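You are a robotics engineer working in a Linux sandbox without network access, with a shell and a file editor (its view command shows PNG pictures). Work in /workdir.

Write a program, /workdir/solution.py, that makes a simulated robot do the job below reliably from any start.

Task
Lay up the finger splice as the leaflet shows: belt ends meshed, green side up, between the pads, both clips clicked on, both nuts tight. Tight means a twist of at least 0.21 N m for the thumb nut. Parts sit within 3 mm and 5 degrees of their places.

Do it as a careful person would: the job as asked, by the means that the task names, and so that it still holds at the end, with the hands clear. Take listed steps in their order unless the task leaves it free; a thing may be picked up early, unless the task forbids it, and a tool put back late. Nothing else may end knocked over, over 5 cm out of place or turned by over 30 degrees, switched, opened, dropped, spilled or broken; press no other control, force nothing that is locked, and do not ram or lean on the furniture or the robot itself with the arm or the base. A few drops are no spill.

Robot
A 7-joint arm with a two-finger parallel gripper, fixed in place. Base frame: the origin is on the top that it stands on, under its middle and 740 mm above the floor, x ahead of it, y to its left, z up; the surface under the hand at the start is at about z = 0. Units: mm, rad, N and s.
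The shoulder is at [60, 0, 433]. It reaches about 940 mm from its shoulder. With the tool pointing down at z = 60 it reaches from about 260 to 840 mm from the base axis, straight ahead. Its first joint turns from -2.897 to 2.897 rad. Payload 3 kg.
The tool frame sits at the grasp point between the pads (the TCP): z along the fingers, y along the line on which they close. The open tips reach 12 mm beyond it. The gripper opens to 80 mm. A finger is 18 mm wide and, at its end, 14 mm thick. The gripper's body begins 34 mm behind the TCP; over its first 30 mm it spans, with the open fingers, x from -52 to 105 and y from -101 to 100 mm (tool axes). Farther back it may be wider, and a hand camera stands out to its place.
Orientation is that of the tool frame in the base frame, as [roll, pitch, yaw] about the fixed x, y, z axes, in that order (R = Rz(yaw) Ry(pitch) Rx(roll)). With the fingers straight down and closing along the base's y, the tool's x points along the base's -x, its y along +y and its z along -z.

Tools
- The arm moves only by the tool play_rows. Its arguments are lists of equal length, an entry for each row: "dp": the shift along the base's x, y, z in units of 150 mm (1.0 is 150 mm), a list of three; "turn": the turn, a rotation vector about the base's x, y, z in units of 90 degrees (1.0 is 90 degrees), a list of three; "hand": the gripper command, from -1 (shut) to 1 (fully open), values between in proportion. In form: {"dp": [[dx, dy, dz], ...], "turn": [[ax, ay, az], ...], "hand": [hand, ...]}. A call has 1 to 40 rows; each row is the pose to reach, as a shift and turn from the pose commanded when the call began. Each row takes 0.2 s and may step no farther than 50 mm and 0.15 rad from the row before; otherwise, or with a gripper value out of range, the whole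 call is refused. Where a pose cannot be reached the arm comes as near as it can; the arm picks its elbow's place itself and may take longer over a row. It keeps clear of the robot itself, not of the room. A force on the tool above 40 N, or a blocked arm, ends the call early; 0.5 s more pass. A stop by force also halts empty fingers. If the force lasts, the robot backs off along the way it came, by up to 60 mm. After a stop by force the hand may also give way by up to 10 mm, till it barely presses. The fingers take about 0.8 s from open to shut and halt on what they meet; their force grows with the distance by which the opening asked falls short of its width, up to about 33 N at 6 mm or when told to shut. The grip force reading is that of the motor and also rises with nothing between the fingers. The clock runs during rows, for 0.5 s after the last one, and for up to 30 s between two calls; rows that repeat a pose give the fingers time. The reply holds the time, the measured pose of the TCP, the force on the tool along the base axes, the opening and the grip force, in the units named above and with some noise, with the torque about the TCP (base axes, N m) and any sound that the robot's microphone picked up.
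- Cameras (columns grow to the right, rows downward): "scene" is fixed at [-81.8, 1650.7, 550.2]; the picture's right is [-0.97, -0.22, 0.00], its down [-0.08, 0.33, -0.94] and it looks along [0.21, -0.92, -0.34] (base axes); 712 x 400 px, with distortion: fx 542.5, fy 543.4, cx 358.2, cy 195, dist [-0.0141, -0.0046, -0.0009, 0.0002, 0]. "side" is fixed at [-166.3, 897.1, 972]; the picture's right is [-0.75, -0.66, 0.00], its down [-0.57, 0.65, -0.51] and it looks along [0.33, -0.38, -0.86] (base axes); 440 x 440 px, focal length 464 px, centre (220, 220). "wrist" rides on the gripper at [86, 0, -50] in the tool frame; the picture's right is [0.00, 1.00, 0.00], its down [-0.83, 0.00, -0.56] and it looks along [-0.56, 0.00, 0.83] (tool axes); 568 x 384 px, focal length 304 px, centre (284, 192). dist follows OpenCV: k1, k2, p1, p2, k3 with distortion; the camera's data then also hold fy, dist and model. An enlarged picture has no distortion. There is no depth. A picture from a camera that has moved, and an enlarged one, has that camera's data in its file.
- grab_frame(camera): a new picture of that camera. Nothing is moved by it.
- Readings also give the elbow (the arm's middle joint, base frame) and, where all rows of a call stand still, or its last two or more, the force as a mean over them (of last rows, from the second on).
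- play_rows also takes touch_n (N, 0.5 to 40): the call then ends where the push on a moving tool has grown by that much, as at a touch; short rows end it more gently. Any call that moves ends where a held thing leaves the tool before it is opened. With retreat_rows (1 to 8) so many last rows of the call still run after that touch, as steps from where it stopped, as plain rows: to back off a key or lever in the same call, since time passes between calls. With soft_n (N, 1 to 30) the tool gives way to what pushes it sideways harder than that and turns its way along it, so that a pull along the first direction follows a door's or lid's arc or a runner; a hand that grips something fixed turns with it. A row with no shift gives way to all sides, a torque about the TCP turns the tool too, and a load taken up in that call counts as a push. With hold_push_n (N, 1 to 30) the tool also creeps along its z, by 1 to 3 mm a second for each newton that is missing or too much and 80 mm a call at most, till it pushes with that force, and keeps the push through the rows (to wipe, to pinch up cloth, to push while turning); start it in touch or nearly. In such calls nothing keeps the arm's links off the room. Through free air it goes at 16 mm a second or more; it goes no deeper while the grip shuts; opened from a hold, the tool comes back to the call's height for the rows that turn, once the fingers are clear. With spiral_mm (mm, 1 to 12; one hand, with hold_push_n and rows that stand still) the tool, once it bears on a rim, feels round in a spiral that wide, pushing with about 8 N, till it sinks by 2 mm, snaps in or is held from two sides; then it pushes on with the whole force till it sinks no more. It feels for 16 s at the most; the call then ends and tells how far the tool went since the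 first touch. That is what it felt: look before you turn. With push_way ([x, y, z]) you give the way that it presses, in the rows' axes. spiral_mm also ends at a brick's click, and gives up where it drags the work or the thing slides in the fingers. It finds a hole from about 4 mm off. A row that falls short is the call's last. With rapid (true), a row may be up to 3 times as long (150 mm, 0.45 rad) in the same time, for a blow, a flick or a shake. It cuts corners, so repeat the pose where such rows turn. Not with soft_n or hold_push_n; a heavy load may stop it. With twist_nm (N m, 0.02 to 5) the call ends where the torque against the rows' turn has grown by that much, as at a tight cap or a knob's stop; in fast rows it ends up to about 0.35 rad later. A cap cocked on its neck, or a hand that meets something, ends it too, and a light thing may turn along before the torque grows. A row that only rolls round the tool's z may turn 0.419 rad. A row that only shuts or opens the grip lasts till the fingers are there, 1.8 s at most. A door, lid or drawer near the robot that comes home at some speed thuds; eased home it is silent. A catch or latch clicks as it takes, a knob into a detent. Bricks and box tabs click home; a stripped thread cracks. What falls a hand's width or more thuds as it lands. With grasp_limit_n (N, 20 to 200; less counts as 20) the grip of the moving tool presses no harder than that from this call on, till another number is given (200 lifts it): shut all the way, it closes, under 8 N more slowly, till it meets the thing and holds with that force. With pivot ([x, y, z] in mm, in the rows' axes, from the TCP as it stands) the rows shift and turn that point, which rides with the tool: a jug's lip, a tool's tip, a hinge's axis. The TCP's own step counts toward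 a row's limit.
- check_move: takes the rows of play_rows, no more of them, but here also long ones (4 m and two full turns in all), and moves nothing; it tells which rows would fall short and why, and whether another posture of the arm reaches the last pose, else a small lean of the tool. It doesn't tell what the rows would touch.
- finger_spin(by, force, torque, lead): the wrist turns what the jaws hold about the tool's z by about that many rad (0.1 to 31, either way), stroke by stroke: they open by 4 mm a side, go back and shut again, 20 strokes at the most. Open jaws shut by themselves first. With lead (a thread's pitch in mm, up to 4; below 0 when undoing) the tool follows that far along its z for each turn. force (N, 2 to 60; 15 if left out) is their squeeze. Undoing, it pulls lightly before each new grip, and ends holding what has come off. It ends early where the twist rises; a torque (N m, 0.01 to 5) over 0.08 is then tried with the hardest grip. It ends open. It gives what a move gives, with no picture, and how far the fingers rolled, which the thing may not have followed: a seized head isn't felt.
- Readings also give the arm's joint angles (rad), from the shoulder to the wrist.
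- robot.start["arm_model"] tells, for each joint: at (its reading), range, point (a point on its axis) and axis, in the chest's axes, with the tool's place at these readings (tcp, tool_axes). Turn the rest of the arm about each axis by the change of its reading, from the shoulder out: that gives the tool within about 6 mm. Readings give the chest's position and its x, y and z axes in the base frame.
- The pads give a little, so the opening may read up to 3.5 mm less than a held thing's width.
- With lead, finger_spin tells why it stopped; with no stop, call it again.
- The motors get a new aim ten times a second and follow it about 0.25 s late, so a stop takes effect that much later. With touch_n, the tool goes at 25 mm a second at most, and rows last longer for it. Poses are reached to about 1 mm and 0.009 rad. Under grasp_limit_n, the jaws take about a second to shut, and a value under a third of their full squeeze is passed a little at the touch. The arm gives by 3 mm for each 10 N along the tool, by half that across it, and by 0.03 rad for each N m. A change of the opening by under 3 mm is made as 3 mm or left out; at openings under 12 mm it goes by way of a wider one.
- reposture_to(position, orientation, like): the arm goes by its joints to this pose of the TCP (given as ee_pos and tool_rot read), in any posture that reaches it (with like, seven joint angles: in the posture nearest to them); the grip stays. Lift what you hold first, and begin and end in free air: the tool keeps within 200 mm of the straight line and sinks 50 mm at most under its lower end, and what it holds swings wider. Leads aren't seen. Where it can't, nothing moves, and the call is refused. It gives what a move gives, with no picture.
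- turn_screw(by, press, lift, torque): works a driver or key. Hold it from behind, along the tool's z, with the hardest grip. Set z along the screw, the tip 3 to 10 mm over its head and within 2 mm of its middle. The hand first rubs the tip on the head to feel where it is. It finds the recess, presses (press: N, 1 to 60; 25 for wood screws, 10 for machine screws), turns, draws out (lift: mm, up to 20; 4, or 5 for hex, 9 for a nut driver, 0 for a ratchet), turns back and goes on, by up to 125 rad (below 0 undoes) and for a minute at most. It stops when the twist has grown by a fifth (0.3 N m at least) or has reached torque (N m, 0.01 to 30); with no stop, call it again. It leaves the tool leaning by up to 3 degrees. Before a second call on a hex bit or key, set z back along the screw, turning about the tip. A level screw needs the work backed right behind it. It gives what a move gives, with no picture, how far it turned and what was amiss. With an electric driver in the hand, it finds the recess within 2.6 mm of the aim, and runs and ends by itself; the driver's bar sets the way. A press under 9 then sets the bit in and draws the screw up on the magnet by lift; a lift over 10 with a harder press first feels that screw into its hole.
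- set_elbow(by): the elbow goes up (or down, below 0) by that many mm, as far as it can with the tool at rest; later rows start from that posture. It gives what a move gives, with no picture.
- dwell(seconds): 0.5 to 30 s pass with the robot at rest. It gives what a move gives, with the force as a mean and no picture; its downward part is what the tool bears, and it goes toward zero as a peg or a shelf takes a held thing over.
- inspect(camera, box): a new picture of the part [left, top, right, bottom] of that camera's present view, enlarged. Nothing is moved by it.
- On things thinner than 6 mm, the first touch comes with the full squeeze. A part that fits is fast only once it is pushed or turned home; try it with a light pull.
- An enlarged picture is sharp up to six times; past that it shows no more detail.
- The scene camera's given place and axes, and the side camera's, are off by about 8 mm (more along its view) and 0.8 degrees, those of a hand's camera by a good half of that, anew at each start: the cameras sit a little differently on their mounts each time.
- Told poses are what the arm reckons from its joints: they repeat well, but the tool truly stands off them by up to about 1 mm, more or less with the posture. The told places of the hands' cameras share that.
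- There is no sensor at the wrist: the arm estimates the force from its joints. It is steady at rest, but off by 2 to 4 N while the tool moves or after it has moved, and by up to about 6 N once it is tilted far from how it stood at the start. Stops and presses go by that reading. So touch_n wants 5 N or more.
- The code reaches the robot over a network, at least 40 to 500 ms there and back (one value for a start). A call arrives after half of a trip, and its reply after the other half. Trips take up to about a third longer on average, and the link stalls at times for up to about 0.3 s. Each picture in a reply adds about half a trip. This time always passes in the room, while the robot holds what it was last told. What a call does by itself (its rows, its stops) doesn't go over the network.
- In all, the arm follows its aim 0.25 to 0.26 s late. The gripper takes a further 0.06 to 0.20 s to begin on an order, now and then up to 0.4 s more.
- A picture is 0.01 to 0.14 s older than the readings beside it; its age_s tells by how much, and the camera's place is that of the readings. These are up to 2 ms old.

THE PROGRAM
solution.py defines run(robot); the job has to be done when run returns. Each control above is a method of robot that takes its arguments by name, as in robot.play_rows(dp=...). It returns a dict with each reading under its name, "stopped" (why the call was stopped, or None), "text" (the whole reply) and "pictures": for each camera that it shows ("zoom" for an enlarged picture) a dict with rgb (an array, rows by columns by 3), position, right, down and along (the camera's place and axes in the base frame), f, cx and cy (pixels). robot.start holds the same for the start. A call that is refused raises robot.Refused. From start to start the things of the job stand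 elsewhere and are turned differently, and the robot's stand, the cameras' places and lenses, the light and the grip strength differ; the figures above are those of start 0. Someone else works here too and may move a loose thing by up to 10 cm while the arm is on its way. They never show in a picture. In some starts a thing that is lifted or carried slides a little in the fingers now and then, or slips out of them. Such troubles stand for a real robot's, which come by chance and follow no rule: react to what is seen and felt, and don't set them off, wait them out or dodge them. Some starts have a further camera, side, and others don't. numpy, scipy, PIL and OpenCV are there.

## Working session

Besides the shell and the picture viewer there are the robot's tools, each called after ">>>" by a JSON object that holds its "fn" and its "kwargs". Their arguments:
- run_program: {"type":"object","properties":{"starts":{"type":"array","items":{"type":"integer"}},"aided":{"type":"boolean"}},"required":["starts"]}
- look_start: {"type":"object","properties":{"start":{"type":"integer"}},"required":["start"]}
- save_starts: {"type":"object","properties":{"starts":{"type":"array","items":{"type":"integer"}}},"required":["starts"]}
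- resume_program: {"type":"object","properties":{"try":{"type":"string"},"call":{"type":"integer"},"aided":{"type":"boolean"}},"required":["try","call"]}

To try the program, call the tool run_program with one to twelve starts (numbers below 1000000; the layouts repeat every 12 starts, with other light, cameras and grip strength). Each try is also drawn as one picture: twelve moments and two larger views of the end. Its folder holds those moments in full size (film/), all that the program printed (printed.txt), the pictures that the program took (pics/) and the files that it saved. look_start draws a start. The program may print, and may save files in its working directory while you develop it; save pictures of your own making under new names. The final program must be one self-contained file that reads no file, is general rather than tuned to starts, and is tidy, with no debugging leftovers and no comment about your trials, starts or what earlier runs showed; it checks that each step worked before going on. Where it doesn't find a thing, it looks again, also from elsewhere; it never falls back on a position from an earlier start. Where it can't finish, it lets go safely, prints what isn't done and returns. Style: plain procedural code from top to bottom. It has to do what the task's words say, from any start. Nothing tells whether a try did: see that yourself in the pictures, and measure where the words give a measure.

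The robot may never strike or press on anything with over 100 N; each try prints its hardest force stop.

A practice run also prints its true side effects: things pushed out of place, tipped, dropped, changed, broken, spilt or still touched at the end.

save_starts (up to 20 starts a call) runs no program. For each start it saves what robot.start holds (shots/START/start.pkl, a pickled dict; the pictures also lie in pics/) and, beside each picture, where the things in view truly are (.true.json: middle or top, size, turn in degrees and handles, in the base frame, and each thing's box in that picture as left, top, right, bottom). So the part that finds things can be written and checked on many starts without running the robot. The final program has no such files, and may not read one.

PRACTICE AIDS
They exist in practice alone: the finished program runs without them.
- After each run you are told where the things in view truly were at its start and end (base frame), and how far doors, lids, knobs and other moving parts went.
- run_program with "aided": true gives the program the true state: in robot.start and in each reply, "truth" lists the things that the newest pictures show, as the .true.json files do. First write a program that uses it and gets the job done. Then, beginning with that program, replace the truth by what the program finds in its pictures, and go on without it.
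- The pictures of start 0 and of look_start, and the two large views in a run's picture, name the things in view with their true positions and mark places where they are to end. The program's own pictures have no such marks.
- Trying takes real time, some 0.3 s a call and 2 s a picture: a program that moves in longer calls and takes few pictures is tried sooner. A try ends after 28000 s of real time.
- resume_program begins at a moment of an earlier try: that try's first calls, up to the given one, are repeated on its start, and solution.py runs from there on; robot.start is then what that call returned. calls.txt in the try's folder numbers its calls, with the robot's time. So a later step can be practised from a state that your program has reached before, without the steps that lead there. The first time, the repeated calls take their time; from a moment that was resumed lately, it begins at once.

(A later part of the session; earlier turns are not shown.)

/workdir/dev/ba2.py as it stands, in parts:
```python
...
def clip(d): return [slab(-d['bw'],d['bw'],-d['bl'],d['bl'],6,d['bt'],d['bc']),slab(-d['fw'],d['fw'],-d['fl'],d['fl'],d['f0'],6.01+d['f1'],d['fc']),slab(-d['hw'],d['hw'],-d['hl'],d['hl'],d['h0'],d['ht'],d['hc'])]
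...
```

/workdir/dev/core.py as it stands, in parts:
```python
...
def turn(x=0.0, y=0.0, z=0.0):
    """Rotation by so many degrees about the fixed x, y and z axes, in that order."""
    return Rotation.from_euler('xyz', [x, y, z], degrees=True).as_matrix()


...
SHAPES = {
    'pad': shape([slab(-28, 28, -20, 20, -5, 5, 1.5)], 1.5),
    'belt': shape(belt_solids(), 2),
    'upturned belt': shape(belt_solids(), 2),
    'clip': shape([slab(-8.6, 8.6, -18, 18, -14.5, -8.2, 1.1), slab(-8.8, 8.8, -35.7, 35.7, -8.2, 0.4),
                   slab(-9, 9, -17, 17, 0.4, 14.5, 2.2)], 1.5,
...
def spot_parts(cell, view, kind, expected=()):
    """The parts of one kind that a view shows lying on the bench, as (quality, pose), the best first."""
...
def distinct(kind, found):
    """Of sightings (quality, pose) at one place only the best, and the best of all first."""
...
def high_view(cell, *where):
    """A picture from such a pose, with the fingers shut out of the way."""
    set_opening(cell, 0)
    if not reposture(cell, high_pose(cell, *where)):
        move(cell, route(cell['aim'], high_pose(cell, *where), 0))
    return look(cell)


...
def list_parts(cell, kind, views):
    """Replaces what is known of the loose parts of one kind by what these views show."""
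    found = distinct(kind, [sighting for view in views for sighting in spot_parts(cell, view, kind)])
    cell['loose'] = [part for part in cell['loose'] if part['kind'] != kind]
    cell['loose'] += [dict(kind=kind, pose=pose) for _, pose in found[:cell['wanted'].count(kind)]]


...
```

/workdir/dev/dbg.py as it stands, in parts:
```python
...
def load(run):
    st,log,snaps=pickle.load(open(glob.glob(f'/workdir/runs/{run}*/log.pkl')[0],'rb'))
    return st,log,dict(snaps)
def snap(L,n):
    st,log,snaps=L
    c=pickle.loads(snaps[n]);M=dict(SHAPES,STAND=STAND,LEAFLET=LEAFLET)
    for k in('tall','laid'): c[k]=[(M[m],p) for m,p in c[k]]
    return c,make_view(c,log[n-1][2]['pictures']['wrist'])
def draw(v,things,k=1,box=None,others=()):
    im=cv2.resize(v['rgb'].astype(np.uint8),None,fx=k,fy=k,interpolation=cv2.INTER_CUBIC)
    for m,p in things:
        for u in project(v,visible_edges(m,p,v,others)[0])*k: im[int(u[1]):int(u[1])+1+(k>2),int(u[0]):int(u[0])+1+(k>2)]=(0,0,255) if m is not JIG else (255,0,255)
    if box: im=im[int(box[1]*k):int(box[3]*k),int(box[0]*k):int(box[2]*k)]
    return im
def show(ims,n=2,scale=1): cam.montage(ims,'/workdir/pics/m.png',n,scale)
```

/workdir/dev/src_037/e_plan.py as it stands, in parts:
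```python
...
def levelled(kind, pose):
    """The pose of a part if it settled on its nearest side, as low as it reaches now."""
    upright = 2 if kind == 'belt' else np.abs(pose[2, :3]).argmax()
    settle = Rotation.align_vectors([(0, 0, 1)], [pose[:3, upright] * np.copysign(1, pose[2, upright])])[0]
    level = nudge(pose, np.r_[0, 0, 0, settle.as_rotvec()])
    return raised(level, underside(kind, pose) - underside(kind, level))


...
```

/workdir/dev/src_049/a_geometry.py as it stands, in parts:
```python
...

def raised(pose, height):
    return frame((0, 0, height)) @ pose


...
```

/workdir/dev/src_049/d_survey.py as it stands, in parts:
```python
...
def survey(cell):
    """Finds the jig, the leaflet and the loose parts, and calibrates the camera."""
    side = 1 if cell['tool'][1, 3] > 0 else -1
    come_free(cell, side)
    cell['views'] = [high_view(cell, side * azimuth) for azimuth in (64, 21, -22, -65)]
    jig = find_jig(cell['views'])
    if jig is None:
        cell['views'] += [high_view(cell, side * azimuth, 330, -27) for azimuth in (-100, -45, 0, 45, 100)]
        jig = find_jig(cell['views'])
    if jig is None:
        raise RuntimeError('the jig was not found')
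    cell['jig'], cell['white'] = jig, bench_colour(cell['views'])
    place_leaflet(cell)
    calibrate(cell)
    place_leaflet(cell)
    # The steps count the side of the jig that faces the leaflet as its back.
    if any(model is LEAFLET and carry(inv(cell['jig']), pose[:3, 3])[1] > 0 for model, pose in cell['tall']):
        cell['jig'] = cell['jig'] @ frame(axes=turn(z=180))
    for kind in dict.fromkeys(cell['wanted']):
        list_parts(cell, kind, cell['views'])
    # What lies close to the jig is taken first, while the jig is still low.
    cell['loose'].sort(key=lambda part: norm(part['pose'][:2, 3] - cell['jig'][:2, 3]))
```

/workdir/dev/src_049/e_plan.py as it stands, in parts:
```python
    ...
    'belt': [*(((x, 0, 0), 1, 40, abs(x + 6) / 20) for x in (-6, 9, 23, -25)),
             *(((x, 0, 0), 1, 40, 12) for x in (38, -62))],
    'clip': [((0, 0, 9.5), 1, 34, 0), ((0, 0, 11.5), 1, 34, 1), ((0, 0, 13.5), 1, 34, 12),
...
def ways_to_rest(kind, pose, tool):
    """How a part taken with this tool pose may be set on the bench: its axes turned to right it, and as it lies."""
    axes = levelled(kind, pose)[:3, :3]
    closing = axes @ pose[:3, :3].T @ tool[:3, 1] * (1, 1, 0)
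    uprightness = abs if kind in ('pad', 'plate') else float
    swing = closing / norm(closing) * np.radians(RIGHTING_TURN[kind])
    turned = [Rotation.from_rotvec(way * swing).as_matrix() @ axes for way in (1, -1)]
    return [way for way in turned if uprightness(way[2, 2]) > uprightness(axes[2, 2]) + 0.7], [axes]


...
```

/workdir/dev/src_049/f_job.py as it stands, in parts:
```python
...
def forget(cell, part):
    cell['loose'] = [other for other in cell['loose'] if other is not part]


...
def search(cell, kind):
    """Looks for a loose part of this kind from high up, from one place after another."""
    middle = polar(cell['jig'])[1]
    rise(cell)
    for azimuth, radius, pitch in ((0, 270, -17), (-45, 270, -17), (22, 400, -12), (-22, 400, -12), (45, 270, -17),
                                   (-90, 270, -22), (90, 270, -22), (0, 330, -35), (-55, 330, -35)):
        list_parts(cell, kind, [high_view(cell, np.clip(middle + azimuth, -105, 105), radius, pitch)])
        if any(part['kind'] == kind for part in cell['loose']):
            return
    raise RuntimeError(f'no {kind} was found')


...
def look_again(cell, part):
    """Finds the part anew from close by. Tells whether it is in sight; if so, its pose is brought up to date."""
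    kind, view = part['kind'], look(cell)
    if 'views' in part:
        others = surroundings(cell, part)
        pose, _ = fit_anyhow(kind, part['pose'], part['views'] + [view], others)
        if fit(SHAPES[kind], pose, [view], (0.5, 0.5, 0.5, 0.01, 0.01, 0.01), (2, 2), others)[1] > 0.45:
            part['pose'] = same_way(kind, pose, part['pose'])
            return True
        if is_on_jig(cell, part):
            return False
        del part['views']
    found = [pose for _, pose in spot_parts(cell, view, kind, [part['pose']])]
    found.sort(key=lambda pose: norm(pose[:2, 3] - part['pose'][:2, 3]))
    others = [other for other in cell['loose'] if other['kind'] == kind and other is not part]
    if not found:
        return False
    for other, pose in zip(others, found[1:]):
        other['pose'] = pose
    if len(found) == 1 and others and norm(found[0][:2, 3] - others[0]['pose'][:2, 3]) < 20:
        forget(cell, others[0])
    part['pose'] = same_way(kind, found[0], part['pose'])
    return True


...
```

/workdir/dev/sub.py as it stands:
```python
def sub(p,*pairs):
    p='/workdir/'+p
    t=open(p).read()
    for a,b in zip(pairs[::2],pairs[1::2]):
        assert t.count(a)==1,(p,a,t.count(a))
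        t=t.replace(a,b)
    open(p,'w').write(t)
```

View /workdir/runs/050_start154/film/11_333s.png

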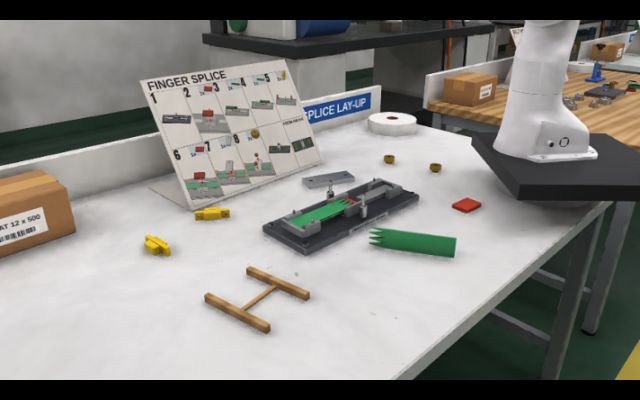

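```bash
cd /workdir; cat runs/050_start154/printed.txt | tail -20; grep -n "" runs/050_start151/trace.txt | sed -n '/STEP 4/,$p' | cut -c1-230 | head -50
```

```text
Stopped: no belt was found. Not done: right belt end, right clip, left clip, upper pad, pressure plate, back nut, front nut
86:[221 427s] STEP 4 clip
87:[222 427s] choose_grasp clip polar [818.53  63.99  16.87 -36.56 -26.24 125.67] w 29 open 51 cost 17.6 final False 
88:[224 434s] look_again True [431.1 738.3   9. ][-175.6   90.   103.7] 
89:[229 444s] grip False opening 51.4 held  
90:[233 453s] find_near clip near [431.06 738.25   8.97] -> [441.2 816.7   7.3][ 47.8  90.  -17.6] in jig [ 365.3 -213.9    7.7][  22.3   89.9 -133.3] off [343.86  59.08] (3.7s)
91:[233 453s] choose_grasp clip None 
92:[234 453s]   ! check_move would fall short: row 3, 4, 5, 6 (row 3: the arm is stretched; short by 49.0 mm and 0.279 rad; no clear posture reaches the last pose from here) 
93:[235 453s]   ! check_move would fall short: row 3, 4, 5, 6 (row 3: the arm is stretched; short by 66.0 mm and 0.401 rad; no clear posture reaches the last pose from here) 
94:[236 453s]   ! check_move would fall short: row 3, 4, 5, 6 (row 3: the arm is stretched; short by 30.0 mm and 0.175 rad; no clear posture reaches the last pose from here) 
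95:[237 453s]   ! check_move would fall short: row 3, 4, 5, 6 (row 3: the arm is stretched; short by 49.0 mm and 0.279 rad; no clear posture reaches the last pose from here) 
96:[238 453s]   ! check_move would fall short: row 3, 4, 5, 6 (row 3: the arm is stretched; short by 30.0 mm and 0.175 rad; no clear posture reaches the last pose from here) 
97:[239 453s]   ! check_move would fall short: row 2, 3, 4, 5 (row 2: the arm is stretched; short by 42.0 mm and 0.157 rad; no clear posture reaches the last pose from here) 
98:[239 453s] slide_free [441.2 816.7   7.3][ 47.8  90.  -17.6] tool [316.6 706.2 186.7][ 179.9    5.2 -116.9] 
99:[243 464s] find_near clip near [441.23 816.73   7.31] -> [441.4 816.6   7.5][ 28.8  90.  -36.7] in jig [ 365.1 -214.1    7.9][  22.3   89.9 -133.5] off [343.8   58.89] (3.6s)
100:[243 464s] choose_grasp clip None 
101:[244 464s]   ! check_move would fall short: row 3, 4, 5, 6 (row 3: the arm is stretched; short by 62.0 mm and 0.262 rad; no clear posture reaches the last pose from here) 
102:[245 464s]   ! check_move would fall short: row 3, 4, 5, 6 (row 3: the arm is stretched; short by 84.0 mm and 0.401 rad; no clear posture reaches the last pose from here) 
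103:[246 464s]   ! check_move would fall short: row 3, 4, 5, 6 (row 3: the arm is stretched; short by 34.0 mm and 0.175 rad; no clear posture reaches the last pose from here) 
104:[247 464s]   ! check_move would fall short: row 3, 4, 5, 6 (row 3: the arm is stretched; short by 62.0 mm and 0.262 rad; no clear posture reaches the last pose from here) 
105:[248 464s]   ! check_move would fall short: row 3, 4, 5, 6 (row 3: the arm is stretched; short by 34.0 mm and 0.175 rad; no clear posture reaches the last pose from here) 
106:[249 464s]   ! check_move would fall short: row 2, 3, 4, 5, 6 (row 2: the arm is stretched; short by 11.0 mm and 0.035 rad; no clear posture reaches the last pose from here) 
107:[249 464s] slide_free [441.4 816.6   7.5][ 28.8  90.  -36.7] tool [298.2 717.9 272.2][-179.8    5.  -115.1] 
108:[253 476s] find_near clip near [441.4  816.56   7.5 ] -> [441.3 816.6   7.7][ 25.9  90.  -39.5] in jig [ 365.2 -214.     8.1][  22.1   89.9 -133.6] off [343.78  58.74] (3.6s)
109:[253 476s] choose_grasp clip None 
110:[254 476s]   ! check_move would fall short: row 3, 4, 5, 6 (row 3: the arm is stretched; short by 61.0 mm and 0.262 rad; no clear posture reaches the last pose from here) 
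111:[255 476s]   ! check_move would fall short: row 3, 4, 5, 6 (row 3: the arm is stretched; short by 84.0 mm and 0.401 rad; no clear posture reaches the last pose from here) 
112:[256 476s]   ! check_move would fall short: row 3, 4, 5, 6 (row 3: the arm is stretched; short by 33.0 mm and 0.157 rad; no clear posture reaches the last pose from here) 
113:[257 476s]   ! check_move would fall short: row 3, 4, 5, 6 (row 3: the arm is stretched; short by 61.0 mm and 0.262 rad; no clear posture reaches the last pose from here) 
114:[258 476s]   ! check_move would fall short: row 3, 4, 5, 6 (row 3: the arm is stretched; short by 33.0 mm and 0.157 rad; no clear posture reaches the last pose from here) 
115:[259 476s]   ! check_move would fall short: row 2, 3, 4, 5, 6 (row 2: the arm is stretched; short by 11.0 mm and 0.035 rad; no clear posture reaches the last pose from here) 
116:[259 476s] slide_free [441.3 816.6   7.7][ 25.9  90.  -39.5] tool [297.6 717.5 271.9][-180.    5. -115.] 
117:[263 487s] find_near clip near [441.32 816.57   7.65] -> [441.  815.9   8.7][ 16.8  90.  -48.4] in jig [ 364.5 -213.7    9.1][  21.8   89.9 -133.8] off [343.09  57.72] (3.9s)
118:[263 487s] choose_grasp clip None 
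119:[264 487s]   ! check_move would fall short: row 3, 4, 5, 6 (row 3: the arm is stretched; short by 60.0 mm and 0.262 rad; no clear posture reaches the last pose from here) 
120:[265 487s]   ! check_move would fall short: row 3, 4, 5, 6 (row 3: the arm is stretched; short by 83.0 mm and 0.401 rad; no clear posture reaches the last pose from here) 
121:[266 487s]   ! check_move would fall short: row 3, 4, 5, 6 (row 3: the arm is stretched; short by 32.0 mm and 0.157 rad; no clear posture reaches the last pose from here) 
122:[267 487s]   ! check_move would fall short: row 3, 4, 5, 6 (row 3: the arm is stretched; short by 60.0 mm and 0.262 rad; no clear posture reaches the last pose from here) 
123:[268 487s]   ! check_move would fall short: row 3, 4, 5, 6 (row 3: the arm is stretched; short by 32.0 mm and 0.157 rad; no clear posture reaches the last pose from here) 
124:[269 487s]   ! check_move would fall short: row 2, 3, 4, 5, 6 (row 2: the arm is stretched; short by 11.0 mm and 0.035 rad; no clear posture reaches the last pose from here) 
125:[269 487s] slide_free [441.  815.9   8.7][ 16.8  90.  -48.4] tool [298.1 716.9 272.3][-180.    5. -115.] 
126:[273 499s] find_near clip near [441.02 815.91   8.67] -> [441.4 816.2   7.7][ 55.1  90.  -10.4] in jig [ 364.8 -214.1    8.1][  23.1   89.9 -132.6] off [343.54  58.67] (3.5s)
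127:[273 499s] choose_grasp clip None 
128:[274 499s]   ! check_move would fall short: row 3, 4, 5, 6 (row 3: the arm is stretched; short by 59.0 mm and 0.262 rad; no clear posture reaches the last pose from here) 
129:[275 499s]   ! check_move would fall short: row 3, 4, 5, 6 (row 3: the arm is stretched; short by 83.0 mm and 0.401 rad; no clear posture reaches the last pose from here) 
130:[276 499s]   ! check_move would fall short: row 3, 4, 5, 6 (row 3: the arm is stretched; short by 32.0 mm and 0.157 rad; no clear posture reaches the last pose from here) 
131:[277 499s]   ! check_move would fall short: row 3, 4, 5, 6 (row 3: the arm is stretched; short by 59.0 mm and 0.262 rad; no clear posture reaches the last pose from here) 
132:[278 499s]   ! check_move would fall short: row 3, 4, 5, 6 (row 3: the arm is stretched; short by 32.0 mm and 0.157 rad; no clear posture reaches the last pose from here) 
133:[279 499s]   ! check_move would fall short: row 2, 3, 4, 5, 6 (row 2: the arm is stretched; short by 11.0 mm and 0.035 rad; no clear posture reaches the last pose from here) 
134:[279 499s] slide_free [441.4 816.2   7.7][ 55.1  90.  -10.4] tool [298.1 716.7 272.2][-180.     5.  -115.1] 
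135:[283 510s] find_near clip near [441.43 816.19   7.72] -> [441.9 817.    6.9][ 50.2  90.  -15.2] in jig [ 365.6 -214.5    7.3][  22.9   89.9 -132.8] off [344.46  59.47] (3.8s)
```

```bash
cd /workdir; cat > /tmp/a.py <<'E'
import sys; sys.path.insert(0,'/workdir/dev')
from dbg import *
L=load('050_start151')
for n in range(222,231):
    name,kw,r=L[1][n-1]
    print(n,name,{k:(len(v) if isinstance(v,list) else v) for k,v in kw.items()}, r.get('time'), r.get('ee_pos'), r.get('grip_width'), r.get('grasp_force'), r.get('ft_force'), r['stopped'])
    print('    ', [l for l in r['text'].split('\n') if not l.startswith(('time', 'ee_pos', 'tool_rot', 'ft_', 'grip_', 'grasp_', 'joint', 'elbow', 'chest'))])
c,v=snap(L,224)
show([draw(v,[(SHAPES['clip'],p['pose']) for p in c['loose'] if p['kind']=='clip'],2)],1)
E
python3 /tmp/a.py; grep -h "clip polar \[8\|clip polar \[7" runs/04[4-9]*/trace.txt | cut -c1-160; for d in runs/0*_start*; do s=${d##*start}; if [ $((s%12)) -eq 7 ] && [ -f $d/trace.txt ]; then echo $d $(grep -c "grip False" $d/trace.txt) $(grep -c "done" $d/trace.txt); fi; done
```

```text
222 check_move {'dp': 8, 'turn': 8, 'hand': 8} None None None None None None
     ['every row is in reach']
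223 play_rows {'dp': 18, 'turn': 18, 'hand': 18} 433.7 [352.5, 724.1, 81.8] 80.0 0.1 [-1.6, 1.0, -2.5] None
     ['mean force: [-1.31, 1.62, -2.48]']
224 grab_frame {'camera': 'wrist'} None None None None None None
     ['taken']
225 play_rows {'dp': 5, 'turn': 5, 'hand': 5} 435.8 [402.6, 733.4, 31.9] 51.0 0.0 [-1.4, 1.1, -1.6] None
     []
226 play_rows {'dp': 7, 'turn': 7, 'hand': 7, 'touch_n': 10} 437.9 [419.4, 736.1, 15.5] 51.0 0.1 [-0.1, 1.8, -1.1] None
     []
227 play_rows {'dp': 5, 'turn': 5, 'hand': 5} 440.1 [419.3, 736.2, 15.3] 0.0 21.8 [0.0, 1.7, -2.6] None
     ['mean force: [0.23, 1.89, -2.54]']
228 play_rows {'dp': 5, 'turn': 5, 'hand': 5} 442.4 [419.2, 736.2, 15.2] 51.4 0.0 [0.1, 1.7, -2.7] None
     ['mean force: [0.04, 1.75, -2.69]']
229 play_rows {'dp': 6, 'turn': 6, 'hand': 6} 444.3 [370.2, 728.4, 65.0] 51.4 0.1 [-2.1, -0.4, -1.6] None
     []
230 play_rows {'dp': 23, 'turn': 23, 'hand': 23} 450.0 [476.8, 625.2, 186.6] 0.0 22.9 [-0.9, 1.1, -1.2] None
     ['mean force: [-0.83, 1.02, -1.07]']
[137 263s] choose_grasp clip polar [801.21  19.55  30.43  -0.67  -9.99  -3.74] w 34 open 56 cost 3.8 final True 
[140 266s] choose_grasp clip polar [818.36  19.49  16.78  -1.7  -25.    -3.85] w 34 open 56 cost 14.6 final False 
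[151 285s] choose_grasp clip polar [802.34  19.6   16.35  -1.28 -19.96  -3.66] w 72 open 80 cost 15.7 final False 
[105 196s] choose_grasp clip polar [739.64  14.84  14.01   0.    -0.01 -55.  ] w 29 open 51 cost 10.0 final False 
[154 297s] choose_grasp clip polar [820.02  24.09  16.96  10.64 -31.24  18.86] w 29 open 34 cost 13.7 final False 
[110 218s] choose_grasp clip polar [753.4   65.73  28.53  -0.03   0.02  18.41] w 34 open 56 cost 0.0 final True 
[131 254s] choose_grasp clip polar [825.82  63.44  17.28 -24.21 -29.3  140.43] w 29 open 69 cost 19.0 final False 
[107 202s] choose_grasp clip polar [765.14  31.33  16.78  20.48 -14.4   54.88] w 34 open 56 cost 14.1 final False 
[111 225s] choose_grasp clip polar [780.8  -24.14  30.29   6.62  -7.5   41.44] w 34 open 56 cost 1.8 final True 
[130 264s] choose_grasp clip polar [761.52 -29.54  16.73 -25.01  -0.21 -89.6 ] w 34 open 56 cost 17.0 final False 
[80 157s] choose_grasp clip polar [725.49  12.67  14.01  -0.05  -0.01 -89.81] w 34 open 42 cost 1.7 final False 
[198 422s] choose_grasp clip polar [830.16  21.38  17.19  16.42 -28.63  29.83] w 72 open 77 cost 17.8 final False 
[82 181s] choose_grasp clip polar [752.62 -35.18  28.5   -0.02   0.01 202.25] w 34 open 56 cost 1.4 final True 
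[103 222s] choose_grasp clip polar [816.6  -30.22  16.97 -16.31 -28.71 -29.58] w 29 open 34 cost 12.8 final False 
[101 223s] choose_grasp clip polar [756.09  66.48  28.44   0.03   0.06  36.27] w 34 open 56 cost 0.0 final True 
[163 308s] choose_grasp clip polar [720.7   22.55  14.02   0.01  -0.01  43.81] w 29 open 51 cost 10.0 final False 
[212 405s] choose_grasp clip polar [782.81  30.48  15.44   0.51  -9.99   2.84] w 34 open 56 cost 1.8 final False 
[95 204s] choose_grasp clip polar [702.96  22.36  14.01   0.01   0.01 113.48] w 29 open 51 cost 10.0 final False 
[142 307s] choose_grasp clip polar [821.72  19.48  30.13  10.74 -22.57  25.46] w 34 open 56 cost 4.2 final False 
[164 330s] choose_grasp clip polar [802.19  22.31  16.37  -7.01 -18.71 -20.5 ] w 29 open 51 cost 11.7 final False 
[167 334s] choose_grasp clip polar [802.5   22.06  16.37  -4.04 -19.56 -11.74] w 29 open 51 cost 11.7 final False 
[161 300s] choose_grasp clip polar [798.65  19.52  30.44  -0.57  -9.97  -3.19] w 34 open 56 cost 3.4 final True 
[164 305s] choose_grasp clip polar [817.85  19.47  16.88  -1.57 -25.02  -3.6 ] w 34 open 56 cost 14.5 final False 
[92 198s] choose_grasp clip polar [739.95  14.96  14.01   0.     0.   -54.73] w 29 open 51 cost 10.0 final False 
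[138 305s] choose_grasp clip polar [823.49  24.63  16.98  10.29 -31.29  18.21] w 29 open 34 cost 13.1 final False 
[141 311s] choose_grasp clip polar [822.29  24.13  17.13  11.01 -31.15  19.49] w 29 open 34 cost 13.8 final False 
[83 168s] choose_grasp clip polar [753.56  65.68  28.52  -0.02   0.    18.55] w 34 open 56 cost 0.0 final True 
[97 198s] choose_grasp clip polar [778.06  69.51  28.76   1.51  -4.77  17.58] w 34 open 56 cost 1.0 final True 
[121 240s] choose_grasp clip polar [824.77  63.33  17.07 -23.98 -29.48 140.87] w 29 open 69 cost 18.8 final False (3.1s)
[132 264s] choose_grasp clip polar [814.06  63.92  17.59 -23.77 -29.65 141.28] w 29 open 51 cost 13.2 final False 
[99 200s] choose_grasp clip polar [762.97  31.31  16.71  20.57 -14.23  55.24] w 34 open 56 cost 14.1 final False 
[106 193s] choose_grasp clip polar [761.27 -29.64  16.75 -25.01  -0.37 -89.22] w 34 open 56 cost 16.9 final False 
[93 173s] choose_grasp clip polar [726.03  12.7   14.01  -0.03  -0.02 -89.65] w 34 open 56 cost 1.7 final False 
[139 272s] choose_grasp clip polar [829.44  21.5   16.98  16.11 -28.81  29.32] w 72 open 77 cost 17.7 final False 
[142 277s] choose_grasp clip polar [832.55  21.38  17.26  15.9  -28.88  29.05] w 72 open 80 cost 18.1 final False 
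[123 260s] choose_grasp clip polar [752.52 -35.28  28.52  -0.02   0.01 202.1 ] w 34 open 56 cost 1.4 final True 
[144 303s] choose_grasp clip polar [817.45 -30.3   16.96 -16.47 -28.62 -30.13] w 29 open 34 cost 12.9 final False 
[159 338s] choose_grasp clip polar [817.98 -30.27  17.87 -16.35 -28.67 -29.7 ] w 29 open 51 cost 12.9 final False 
[112 209s] choose_grasp clip polar [757.36  66.39  28.55  -0.04   0.02  36.1 ] w 34 open 56 cost 0.0 final True 
[81 148s] choose_grasp clip polar [720.86  22.4   14.01  -0.01  -0.01  44.  ] w 29 open 51 cost 10.0 final False 
[128 240s] choose_grasp clip polar [784.27  30.45  15.56   0.61  -9.99   3.01] w 34 open 56 cost 1.9 final False 
[96 194s] choose_grasp clip polar [700.59  22.33  14.    -0.01  -0.01 113.68] w 29 open 51 cost 10.0 final False 
[162 339s] choose_grasp clip polar [781.25  21.    16.7  -22.26 -11.22 -63.19] w 18 open 40 cost 12.2 final False 
[165 345s] choose_grasp clip polar [818.31  19.48  30.07  10.68 -22.52  25.29] w 34 open 56 cost 3.6 final False 
[169 320s] choose_grasp clip polar [804.24  22.18  16.36  -7.57 -18.52 -22.1 ] w 29 open 51 cost 11.9 final False 
[172 325s] choose_grasp clip polar [803.02  22.03  16.36  -4.14 -19.59 -11.9 ] w 29 open 51 cost 11.7 final False 
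runs/020_start19 0 0
runs/021_start19 1 10
runs/026_start31 0 14
runs/027_start7 0 0
runs/028_start31 0 1
runs/028_start7 0 0
runs/037_start7 0 15
runs/040_start115 1 13
runs/045_start127 1 14
runs/049_start139 1 14
runs/050_start151 1 5
```

View /workdir/pics/m.png

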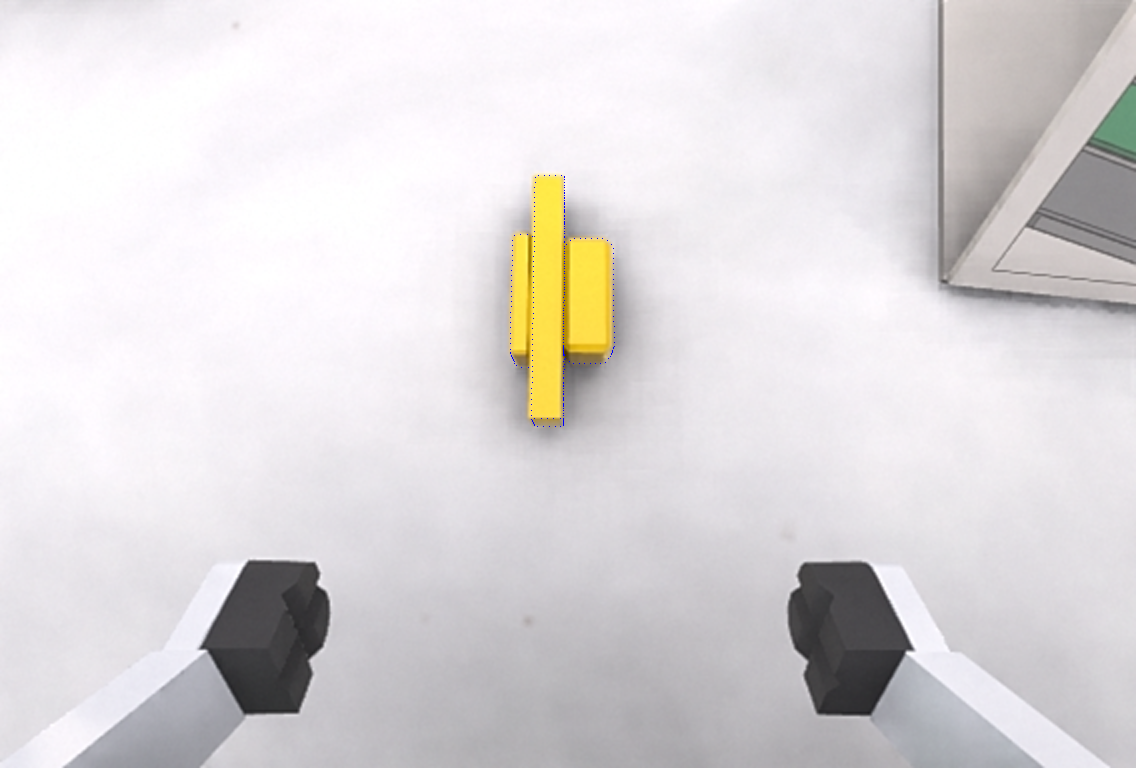

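```bash
cd /workdir; for r in 040_start115 045_start127 049_start139 021_start19; do echo == $r; grep -B5 -A8 "grip False" runs/$r/trace.txt | cut -c1-200; done; grep -l "grip False" runs/04[059]*/trace.txt runs/050*/trace.txt
```

```text
== 040_start115
[147 301s]   ! check_move would fall short: row 12 (row 12: joint 2, 7 at its end (1 is at the shoulder); short by 34.0 mm and 0.0 rad; another posture of the arm reaches the last pose) 
[153 317s] set_down [ 46.4 469.5  14.8][   0.     0.  -110.6] (3.2s)
[155 323s] tidy_arm done 
[156 323s] choose_grasp clip polar [469.7   91.66  28.84  -0.     0.   157.74] w 34 open 56 cost 0.0 final True 
[158 327s] look_again True [ 46.2 469.2  14.5][   0.     0.1 -110.3] 
[163 338s] grip False opening 56.3 held  
[168 349s] find_near clip near [ 46.18 469.21  14.48] -> [108.6 407.4  15.7][ 0.  -0.  68.5] in jig [-41.9 122.8  16.4][  0.3   0.2 -21.8] off [155.1   29.94] (3.1s)
[169 349s] choose_grasp clip polar [410.25  83.2   29.69  -0.    -0.01 -14.71] w 34 open 56 cost 0.0 final True 
[171 356s] look_again True [107.8 407.5  15.4][-0.  -0.  68.6] 
[174 363s] grip True opening 33.0 held [ 0.2 -0.2 14.5][-179.7   -0.3  180. ] 
[176 365s] check_hold True [ 0.9 -0.3 14.6][-179.7   -0.3 -180. ] sup 0.75 
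[180 371s] check_hold True [ 0.7  0.3 14.6][-179.7   -0.2 -180. ] sup 0.78 
[181 374s]   ! play_rows stopped in row 6: TOUCH [1.2, -0.1, -0.1]
[181 374s] lower clip 8.6 [-1.08 -0.18  8.62 -0.12  0.43  0.2 ] 
== 045_start127
[26 48s] survey jig [230.1 450.2   0.6][-0.  -0.  89.7] mount [ 79.8  -4.1 -43.5][-33.8   0.3  90.1] plate[370.2 381.5   6. ][ 0.   0.  48.6] pad[ 77.3 310.7   5. ][ 0.   0.  55.2] clip[369.7 686.8  1
[26 48s] STEP 0 pad
[28 68s] tidy_arm done 
[29 68s] choose_grasp pad polar [316.46  88.31  17.9   -8.37   5.47  56.88] w 56 open 78 cost 2.6 final True 
[31 73s] look_again True [ 77.8 310.5   5.4][ 0.   0.  55.1] 
[36 83s] grip False opening 77.8 held  
[40 89s] find_near pad near [ 77.84 310.46   5.37] -> [105.3 240.5   6. ][-180.    -0.  -118.6] in jig [-210.3  123.8    5.6][180.   -0.  151.7] off [257.23  15.58] 
[41 89s] choose_grasp pad polar [247.33  79.13  20.52  11.56  36.2  -17.72] w 40 open 62 cost 13.2 final False 
[43 97s] look_again True [105.3 240.5   6.1][-180.    -0.  -118.6] 
[46 103s] grip True opening 37.8 held [-6.3  0.4 13.3][ -0.3 -37.9   0.2] 
[51 114s]   ! play_rows stopped in row 7: TOUCH [-0.5, -1.2, 1.6]
[53 118s] set_down [ 45.3 471.2   6.2][180.    0.  -28.9] 
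[54 118s] choose_grasp pad polar [471.43  91.78  17.74  -0.     0.   149.31] w 56 open 78 cost 0.0 final True 
[56 123s] look_again True [ 46.1 472.    5.4][179.9  -0.  -29. ] 
== 049_start139
[80 162s] fit_part =========== belt done 
[80 162s] STEP 3 clip
[82 168s] tidy_arm done 
[83 168s] choose_grasp clip polar [753.56  65.68  28.52  -0.02   0.    18.55] w 34 open 56 cost 0.0 final True 
[86 176s] look_again True [369.2 687.   14.6][ 0.   0.  84.3] 
[91 187s] grip False opening 56.1 held  
[96 198s] find_near clip near [369.21 686.97  14.61] -> [332.4 729.2  14.8][-0.  -0.  87.1] in jig [ 279.3 -100.5   13.8][ 0.2  0.1 -2.8] off [415.53  30.92] 
[97 198s] choose_grasp clip polar [778.06  69.51  28.76   1.51  -4.77  17.58] w 34 open 56 cost 1.0 final True 
[100 209s] look_again True [332.  729.2  14.5][-0.  -0.  87.1] 
[103 216s] grip True opening 33.3 held [ 0.8 -0.4 14.3][ 179.8   -5.1 -179.9] 
[105 218s] check_hold True [ 0.7 -0.  14.2][179.8  -5.1 179.9] sup 0.93 
[110 228s] check_hold True [ 1.3  0.3 18. ][180.   -5.7 180. ] sup 0.95 
[112 229s] check_hold True [ 1.4  0.2 18. ][180.   -5.7 179.9] sup 0.97 
[113 232s]   ! play_rows stopped in row 9: TOUCH [0.3, -2.5, 0.0]
== 021_start19
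[186 310s] fit_part =========== clip done 
[186 310s] STEP 5 pad
[187 310s] choose_grasp pad polar [152.13  29.9   19.19  16.43  18.85 138.92] w 56 open 78 cost 2.1 final False 
[189 314s] look_again True [191.1  76.5   5.5][ 0.1  0.  78.5] 
[190 314s] choose_grasp pad polar [153.21  29.77  19.63  16.58  18.91 138.76] w 56 open 78 cost 2.1 final False 
[195 325s] grip False opening 77.5 held  
[199 331s] find_near pad near [191.09  76.45   5.46] -> [256.4 103.2   5.8][ 0.5  0.2 72.6] in jig [-346.3  -26.9    5.4][  0.5   0.2 -17.4] off [355.11  30.72] 
[200 331s] choose_grasp pad polar [222.57  27.56  18.67   7.25   7.6  -44.95] w 56 open 61 cost 1.4 final True 
[203 343s] look_again True [256.3 103.3   5.6][ 0.1  0.2 72.6] 
[204 343s] choose_grasp pad polar [222.43  27.62  18.49   7.03   7.3  -45.06] w 56 open 61 cost 1.5 final True 
[207 349s] grip True opening 52.7 held [-1.1  0.3 13.1][170.2   0.1  90.1] 
[209 351s] check_hold True [-1.3  0.1 13. ][170.2   0.1  90.3] sup 1.00 
[214 362s] check_hold True [-1.2  0.  12.9][170.2   0.1  90.3] sup 1.00 
[215 365s] lower pad 0.1 [ 0.23  0.22  0.11  0.24 -0.12 -0.1 ] 
runs/040_start113/trace.txt
runs/040_start114/trace.txt
runs/040_start115/trace.txt
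runs/040_start116/trace.txt
runs/040_start119/trace.txt
runs/045_start124/trace.txt
runs/045_start127/trace.txt
runs/045_start129/trace.txt
runs/045_start130/trace.txt
runs/049_start137/trace.txt
runs/049_start139/trace.txt
runs/049_start140/trace.txt
runs/049_start141/trace.txt
runs/049_start144/trace.txt
runs/049_start145/trace.txt
runs/049_start147/trace.txt
runs/050_start148/trace.txt
runs/050_start149/trace.txt
runs/050_start150/trace.txt
runs/050_start151/trace.txt
runs/050_start152/trace.txt
runs/050_start153/trace.txt
runs/050_start154/trace.txt
runs/050_start155/trace.txt
```

```bash
cd /workdir; cp -r src dev/src_050; cat > /tmp/e.py <<'E'
import sys; sys.path.insert(0,'dev')
from sub import sub
sub('src/e_plan.py',
"""             *(((x, 0, 0), 1, 40, 12) for x in (38, -62))],""",
"""             *(((x, 0, 0), 1, 40, 12) for x in (38, -62)), *(((x, 0, 0), 2, 5, 12) for x in (-6, 30, -50))],""",
"""    axes = levelled(kind, pose)[:3, :3]
    closing =""",
"""    if kind == 'belt' and abs(pose[:3, 2] @ tool[:3, 1]) > 0.5:
        # Taken by its faces as it stood on its edge, it only needs a lean to fall green side up.
        return [turn(x=np.copysign(65, pose[2, 1]))], []
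    axes = levelled(kind, pose)[:3, :3]
    closing =""")
sub('src/f_job.py',
"""    if not found:
        return False
    for other, pose in zip(others, found[1:]):
        other['pose'] = pose
    if len(found) == 1 and others and norm(found[0][:2, 3] - others[0]['pose'][:2, 3]) < 20:
        forget(cell, others[0])
""",
"""    if not found or any(norm(found[0][:2, 3] - other['pose'][:2, 3]) < 20 for other in others):
        return False
    for other, pose in zip(others, found[1:]):
        other['pose'] = pose
""",
"""        list_parts(cell, kind, [high_view(cell, np.clip(middle + azimuth, -105, 105), radius, pitch)])
        if any(part['kind'] == kind for part in cell['loose']):
            return
""",
"""        view = high_view(cell, np.clip(middle + azimuth, -105, 105), radius, pitch)
        found = spot_parts(cell, view, kind) or (spot_parts(cell, view, 'upturned belt') if kind == 'belt' else [])
        if found:
            cell['loose'] += [dict(kind=kind, pose=pose) for _, pose in found[:cell['wanted'].count(kind)]]
            return
""")
E
python3 /tmp/e.py; grep -n "list_parts" src/*.py; python3 dev/craft.py 050_start154 108 belt 363.1 300.2 2.2 180 0 -14.4; sed -n 105,110p runs/050_start154/calls.txt | cut -c1-120
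```

```text
src/d_survey.py:82:def list_parts(cell, kind, views):
src/d_survey.py:108:        list_parts(cell, kind, cell['views'])
105 229.1 s check_move
106 235.3 s play_rows
107 238.2 s play_rows
108 238.5 s grab_frame
109 245.2 s check_move
110 250.9 s play_rows
```

>>> {"fn": "resume_program", "kwargs": {"try": "050_start154", "call": 108}}

```text
start 154: the program ran to its end; ended at 332 s after 42 calls; force stops 0; side effects: none; picture: runs/051_start154/film.png
truly, at the start (base frame, mm): fingered belt end middle [591.0, 470.0, 17.0], turned -124.0 degrees; silicone pad middle [319.0, 153.0, 5.0], turned -168.0 degrees; fingered belt end middle [652.0, 428.0, 17.0], turned -124.0 degrees; silicone pad middle [211.0, 109.0, 5.0], turned -139.0 degrees; pressure plate middle [521.0, -31.0, 6.0], turned 115.0 degrees; hold-down clip middle [766.0, 171.0, 9.0], turned -77.0 degrees; thumb nut middle [354.0, -172.0, 9.0], turned -146.0 degrees; hold-down clip middle [840.0, 309.0, 9.0], turned 50.0 degrees; thumb nut middle [238.0, -109.0, 9.0], turned -149.0 degrees; belt rest middle [626.0, 457.0, 7.0], turned -124.0 degrees
truly, at the end (base frame, mm): fingered belt end middle [528.0, 202.0, 29.0], turned -135.0 degrees; silicone pad middle [481.0, 156.0, 21.0], turned 45.0 degrees; fingered belt end middle [363.0, 300.0, 20.0], turned -15.0 degrees; silicone pad middle [211.0, 109.0, 5.0], turned -139.0 degrees; pressure plate middle [521.0, -31.0, 6.0], turned 115.0 degrees; hold-down clip middle [766.0, 171.0, 9.0], turned -77.0 degrees; thumb nut middle [354.0, -172.0, 9.0], turned -146.0 degrees; hold-down clip middle [840.0, 309.0, 9.0], turned 50.0 degrees; thumb nut middle [238.0, -109.0, 9.0], turned -149.0 degrees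; leaflet middle [747.0, -70.0, 133.0], turned -132.0 degrees; belt rest middle [627.0, 457.0, 7.0], turned -124.0 degrees
The splice is laid up.
```

```bash
cd /workdir; cut -c1-230 runs/051_start154/trace.txt
```

```text
[0 0s] STEP 1 belt
[2 245s] tidy_arm done 
[3 245s] choose_grasp belt polar [397.61  52.65  15.88 -23.02  -9.75 -67.05] w 40 open 62 cost 14.1 final False 
[5 250s] look_again True [657.6 494.7   2.5][   0.1    0.  -122.3] 
[6 250s] choose_grasp belt polar [798.39  40.17  15.12   0.65 -14.99   2.48] w 40 open 80 cost 6.6 final False (4.2s)
[8 259s] look_again False [657.6 494.7   2.5][   0.1    0.  -122.3] 
[23 294s] find_near belt near [657.57 494.66   2.52] -> None 
[24 294s] choose_grasp belt polar [714.36  41.61  22.25  -0.08  -0.02  14.37] w 40 open 62 cost 0.0 final True 
[27 303s] look_again True [591.2 468.6  16.3][   0.    -0.2 -124. ] 
[30 310s] grip True opening 39.1 held [ 6.5 -0.   6.4][179.9  -0.   -0. ] 
[32 312s] check_hold True [6.  0.2 6.5][-180.    -0.1   -0.1] sup 0.90 
[36 319s] check_hold True [6.  0.2 6.5][-179.9   -0.1   -0.1] sup 0.89 
[37 323s] lower belt 0.3 [ 0.01  0.31  0.27  0.11 -0.02 -0.04] 
[41 329s] is_seated True 
[41 329s] fit_part =========== belt done (7.3s)
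```

```bash
cd /workdir; cat > /tmp/e.py <<'E'
import sys; sys.path.insert(0,'dev')
from sub import sub
sub('src/f_job.py',
"""    found = [pose for _, pose in spot_parts(cell, view, kind, [part['pose']])]
    found.sort(key=lambda pose: norm(pose[:2, 3] - part['pose'][:2, 3]))
""",
"""    found = [pose for _, pose in spot_parts(cell, view, kind, [part['pose']]) if spacing(pose, part['pose']) < 140]
    found.sort(key=lambda pose: spacing(pose, part['pose']))
""",
"any(norm(found[0][:2, 3] - other['pose'][:2, 3]) < 20 for other in others)","any(spacing(found[0], other['pose']) < 20 for other in others)")
sub('src/a_geometry.py',
"""def raised(pose, height):""",
"""def spacing(one, other):
    \"\"\"How far apart two poses are, seen from above.\"\"\"
    return norm(one[:2, 3] - other[:2, 3])


def raised(pose, height):""")
sub('src/d_survey.py',
"""def list_parts(cell, kind, views):
    \"\"\"Replaces what is known of the loose parts of one kind by what these views show.\"\"\"
    found = distinct(kind, [sighting for view in views for sighting in spot_parts(cell, view, kind)])
    cell['loose'] = [part for part in cell['loose'] if part['kind'] != kind]
    cell['loose'] += [dict(kind=kind, pose=pose) for _, pose in found[:cell['wanted'].count(kind)]]
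""",
"""def list_parts(cell, kind, views):
    \"\"\"Adds the parts of one kind that these views show to the loose ones. Tells whether there were any.\"\"\"
    found = distinct(kind, [sighting for view in views for sighting in spot_parts(cell, view, kind)])
    if not found and kind == 'belt':
        found = distinct(kind, [sighting for view in views for sighting in spot_parts(cell, view, 'upturned belt')])
    cell['loose'] += [dict(kind=kind, pose=pose) for _, pose in found[:cell['wanted'].count(kind)]]
    return bool(found)
""",
"norm(part['pose'][:2, 3] - cell['jig'][:2, 3]))","spacing(part['pose'], cell['jig']))")
sub('src/f_job.py',
"""        view = high_view(cell, np.clip(middle + azimuth, -105, 105), radius, pitch)
        found = spot_parts(cell, view, kind) or (spot_parts(cell, view, 'upturned belt') if kind == 'belt' else [])
        if found:
            cell['loose'] += [dict(kind=kind, pose=pose) for _, pose in found[:cell['wanted'].count(kind)]]
            return
""",
"""        if list_parts(cell, kind, [high_view(cell, np.clip(middle + azimuth, -105, 105), radius, pitch)]):
            return
""")
E
python3 /tmp/e.py; python3 dev/craft.py 050_start154 108 belt 363.1 300.2 2.2 180 0 -14.4
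```

```text
(no output)
```

>>> {"fn": "resume_program", "kwargs": {"try": "050_start154", "call": 108}}

```text
start 154: the program ran to its end; ended at 404 s after 71 calls; force stops 0; side effects: none; picture: runs/052_start154/film.png
truly, at the start (base frame, mm): fingered belt end middle [591.0, 470.0, 17.0], turned -124.0 degrees; silicone pad middle [319.0, 153.0, 5.0], turned -168.0 degrees; fingered belt end middle [652.0, 428.0, 17.0], turned -124.0 degrees; silicone pad middle [211.0, 109.0, 5.0], turned -139.0 degrees; pressure plate middle [521.0, -31.0, 6.0], turned 115.0 degrees; hold-down clip middle [766.0, 171.0, 9.0], turned -77.0 degrees; thumb nut middle [354.0, -172.0, 9.0], turned -146.0 degrees; hold-down clip middle [840.0, 309.0, 9.0], turned 50.0 degrees; thumb nut middle [238.0, -109.0, 9.0], turned -149.0 degrees; belt rest middle [626.0, 457.0, 7.0], turned -124.0 degrees
truly, at the end (base frame, mm): fingered belt end middle [528.0, 202.0, 29.0], turned -135.0 degrees; silicone pad middle [481.0, 156.0, 21.0], turned 45.0 degrees; fingered belt end middle [363.0, 300.0, 20.0], turned -15.0 degrees; silicone pad middle [211.0, 109.0, 5.0], turned -139.0 degrees; pressure plate middle [521.0, -31.0, 6.0], turned 115.0 degrees; hold-down clip middle [766.0, 171.0, 9.0], turned -77.0 degrees; thumb nut middle [354.0, -172.0, 9.0], turned -146.0 degrees; hold-down clip middle [840.0, 309.0, 9.0], turned 50.0 degrees; thumb nut middle [238.0, -109.0, 9.0], turned -149.0 degrees; leaflet middle [747.0, -70.0, 133.0], turned -132.0 degrees; belt rest middle [627.0, 457.0, 7.0], turned -124.0 degrees
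The splice is laid up.
```

```bash
cd /workdir; cut -c1-230 runs/052_start154/trace.txt
```

```text
[0 0s] STEP 1 belt
[2 245s] tidy_arm done 
[3 245s] choose_grasp belt polar [397.61  52.65  15.88 -23.02  -9.75 -67.05] w 40 open 62 cost 14.1 final False 
[5 250s] look_again False [363.1 300.2   2.2][180.    0.  -14.4] 
[7 256s] tidy_arm done 
[45 353s] find_near belt near [363.1 300.2   2.2] -> None (13.3s)
[47 360s] tidy_arm done 
[48 360s] choose_grasp belt polar [714.36  41.61  22.25  -0.08  -0.02  14.37] w 40 open 62 cost 0.0 final True 
[50 365s] look_again True [591.3 469.7  16.3][   0.1   -0.1 -124. ] 
[53 372s] grip True opening 39.1 held [6.  0.  5.7][180.    0.2   0.3] 
[55 374s] check_hold True [5.8 0.2 5.7][-180.     0.2    0.3] sup 0.90 
[59 382s] check_hold True [5.8 0.2 5.7][-179.9    0.2    0.2] sup 0.90 
[60 385s]   ! play_rows stopped in row 13: TOUCH [0.4, 0.9, -0.4]
[60 385s] lower belt 5.6 [ 0.41  0.34  5.61  0.22 -0.41  0.11] 
[65 391s] check_hold True [5.8 0.2 5.7][-179.9    0.1    0.2] sup 0.90 
[66 395s] lower belt 0.5 [ 0.69 -0.25  0.46 -0.08 -0.06 -0.27] 
[70 401s] is_seated True 
[70 401s] fit_part =========== belt done (15.4s)
```

```bash
cd /workdir; cat > /tmp/a.py <<'E'
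import sys; sys.path.insert(0,'/workdir/dev')
from dbg import *
L=load('052_start154')
ns=[n for n in sorted(L[2]) if 7<n<=45]
print(ns)
show([draw(snap(L,n)[1],[],1,(134,60,434,320)) for n in ns],6,0.75)
E
python3 /tmp/a.py
```

```text
[9, 11, 13, 15, 17, 19, 22, 24, 26, 28, 30, 32, 34, 36, 39, 41, 43, 45]
```

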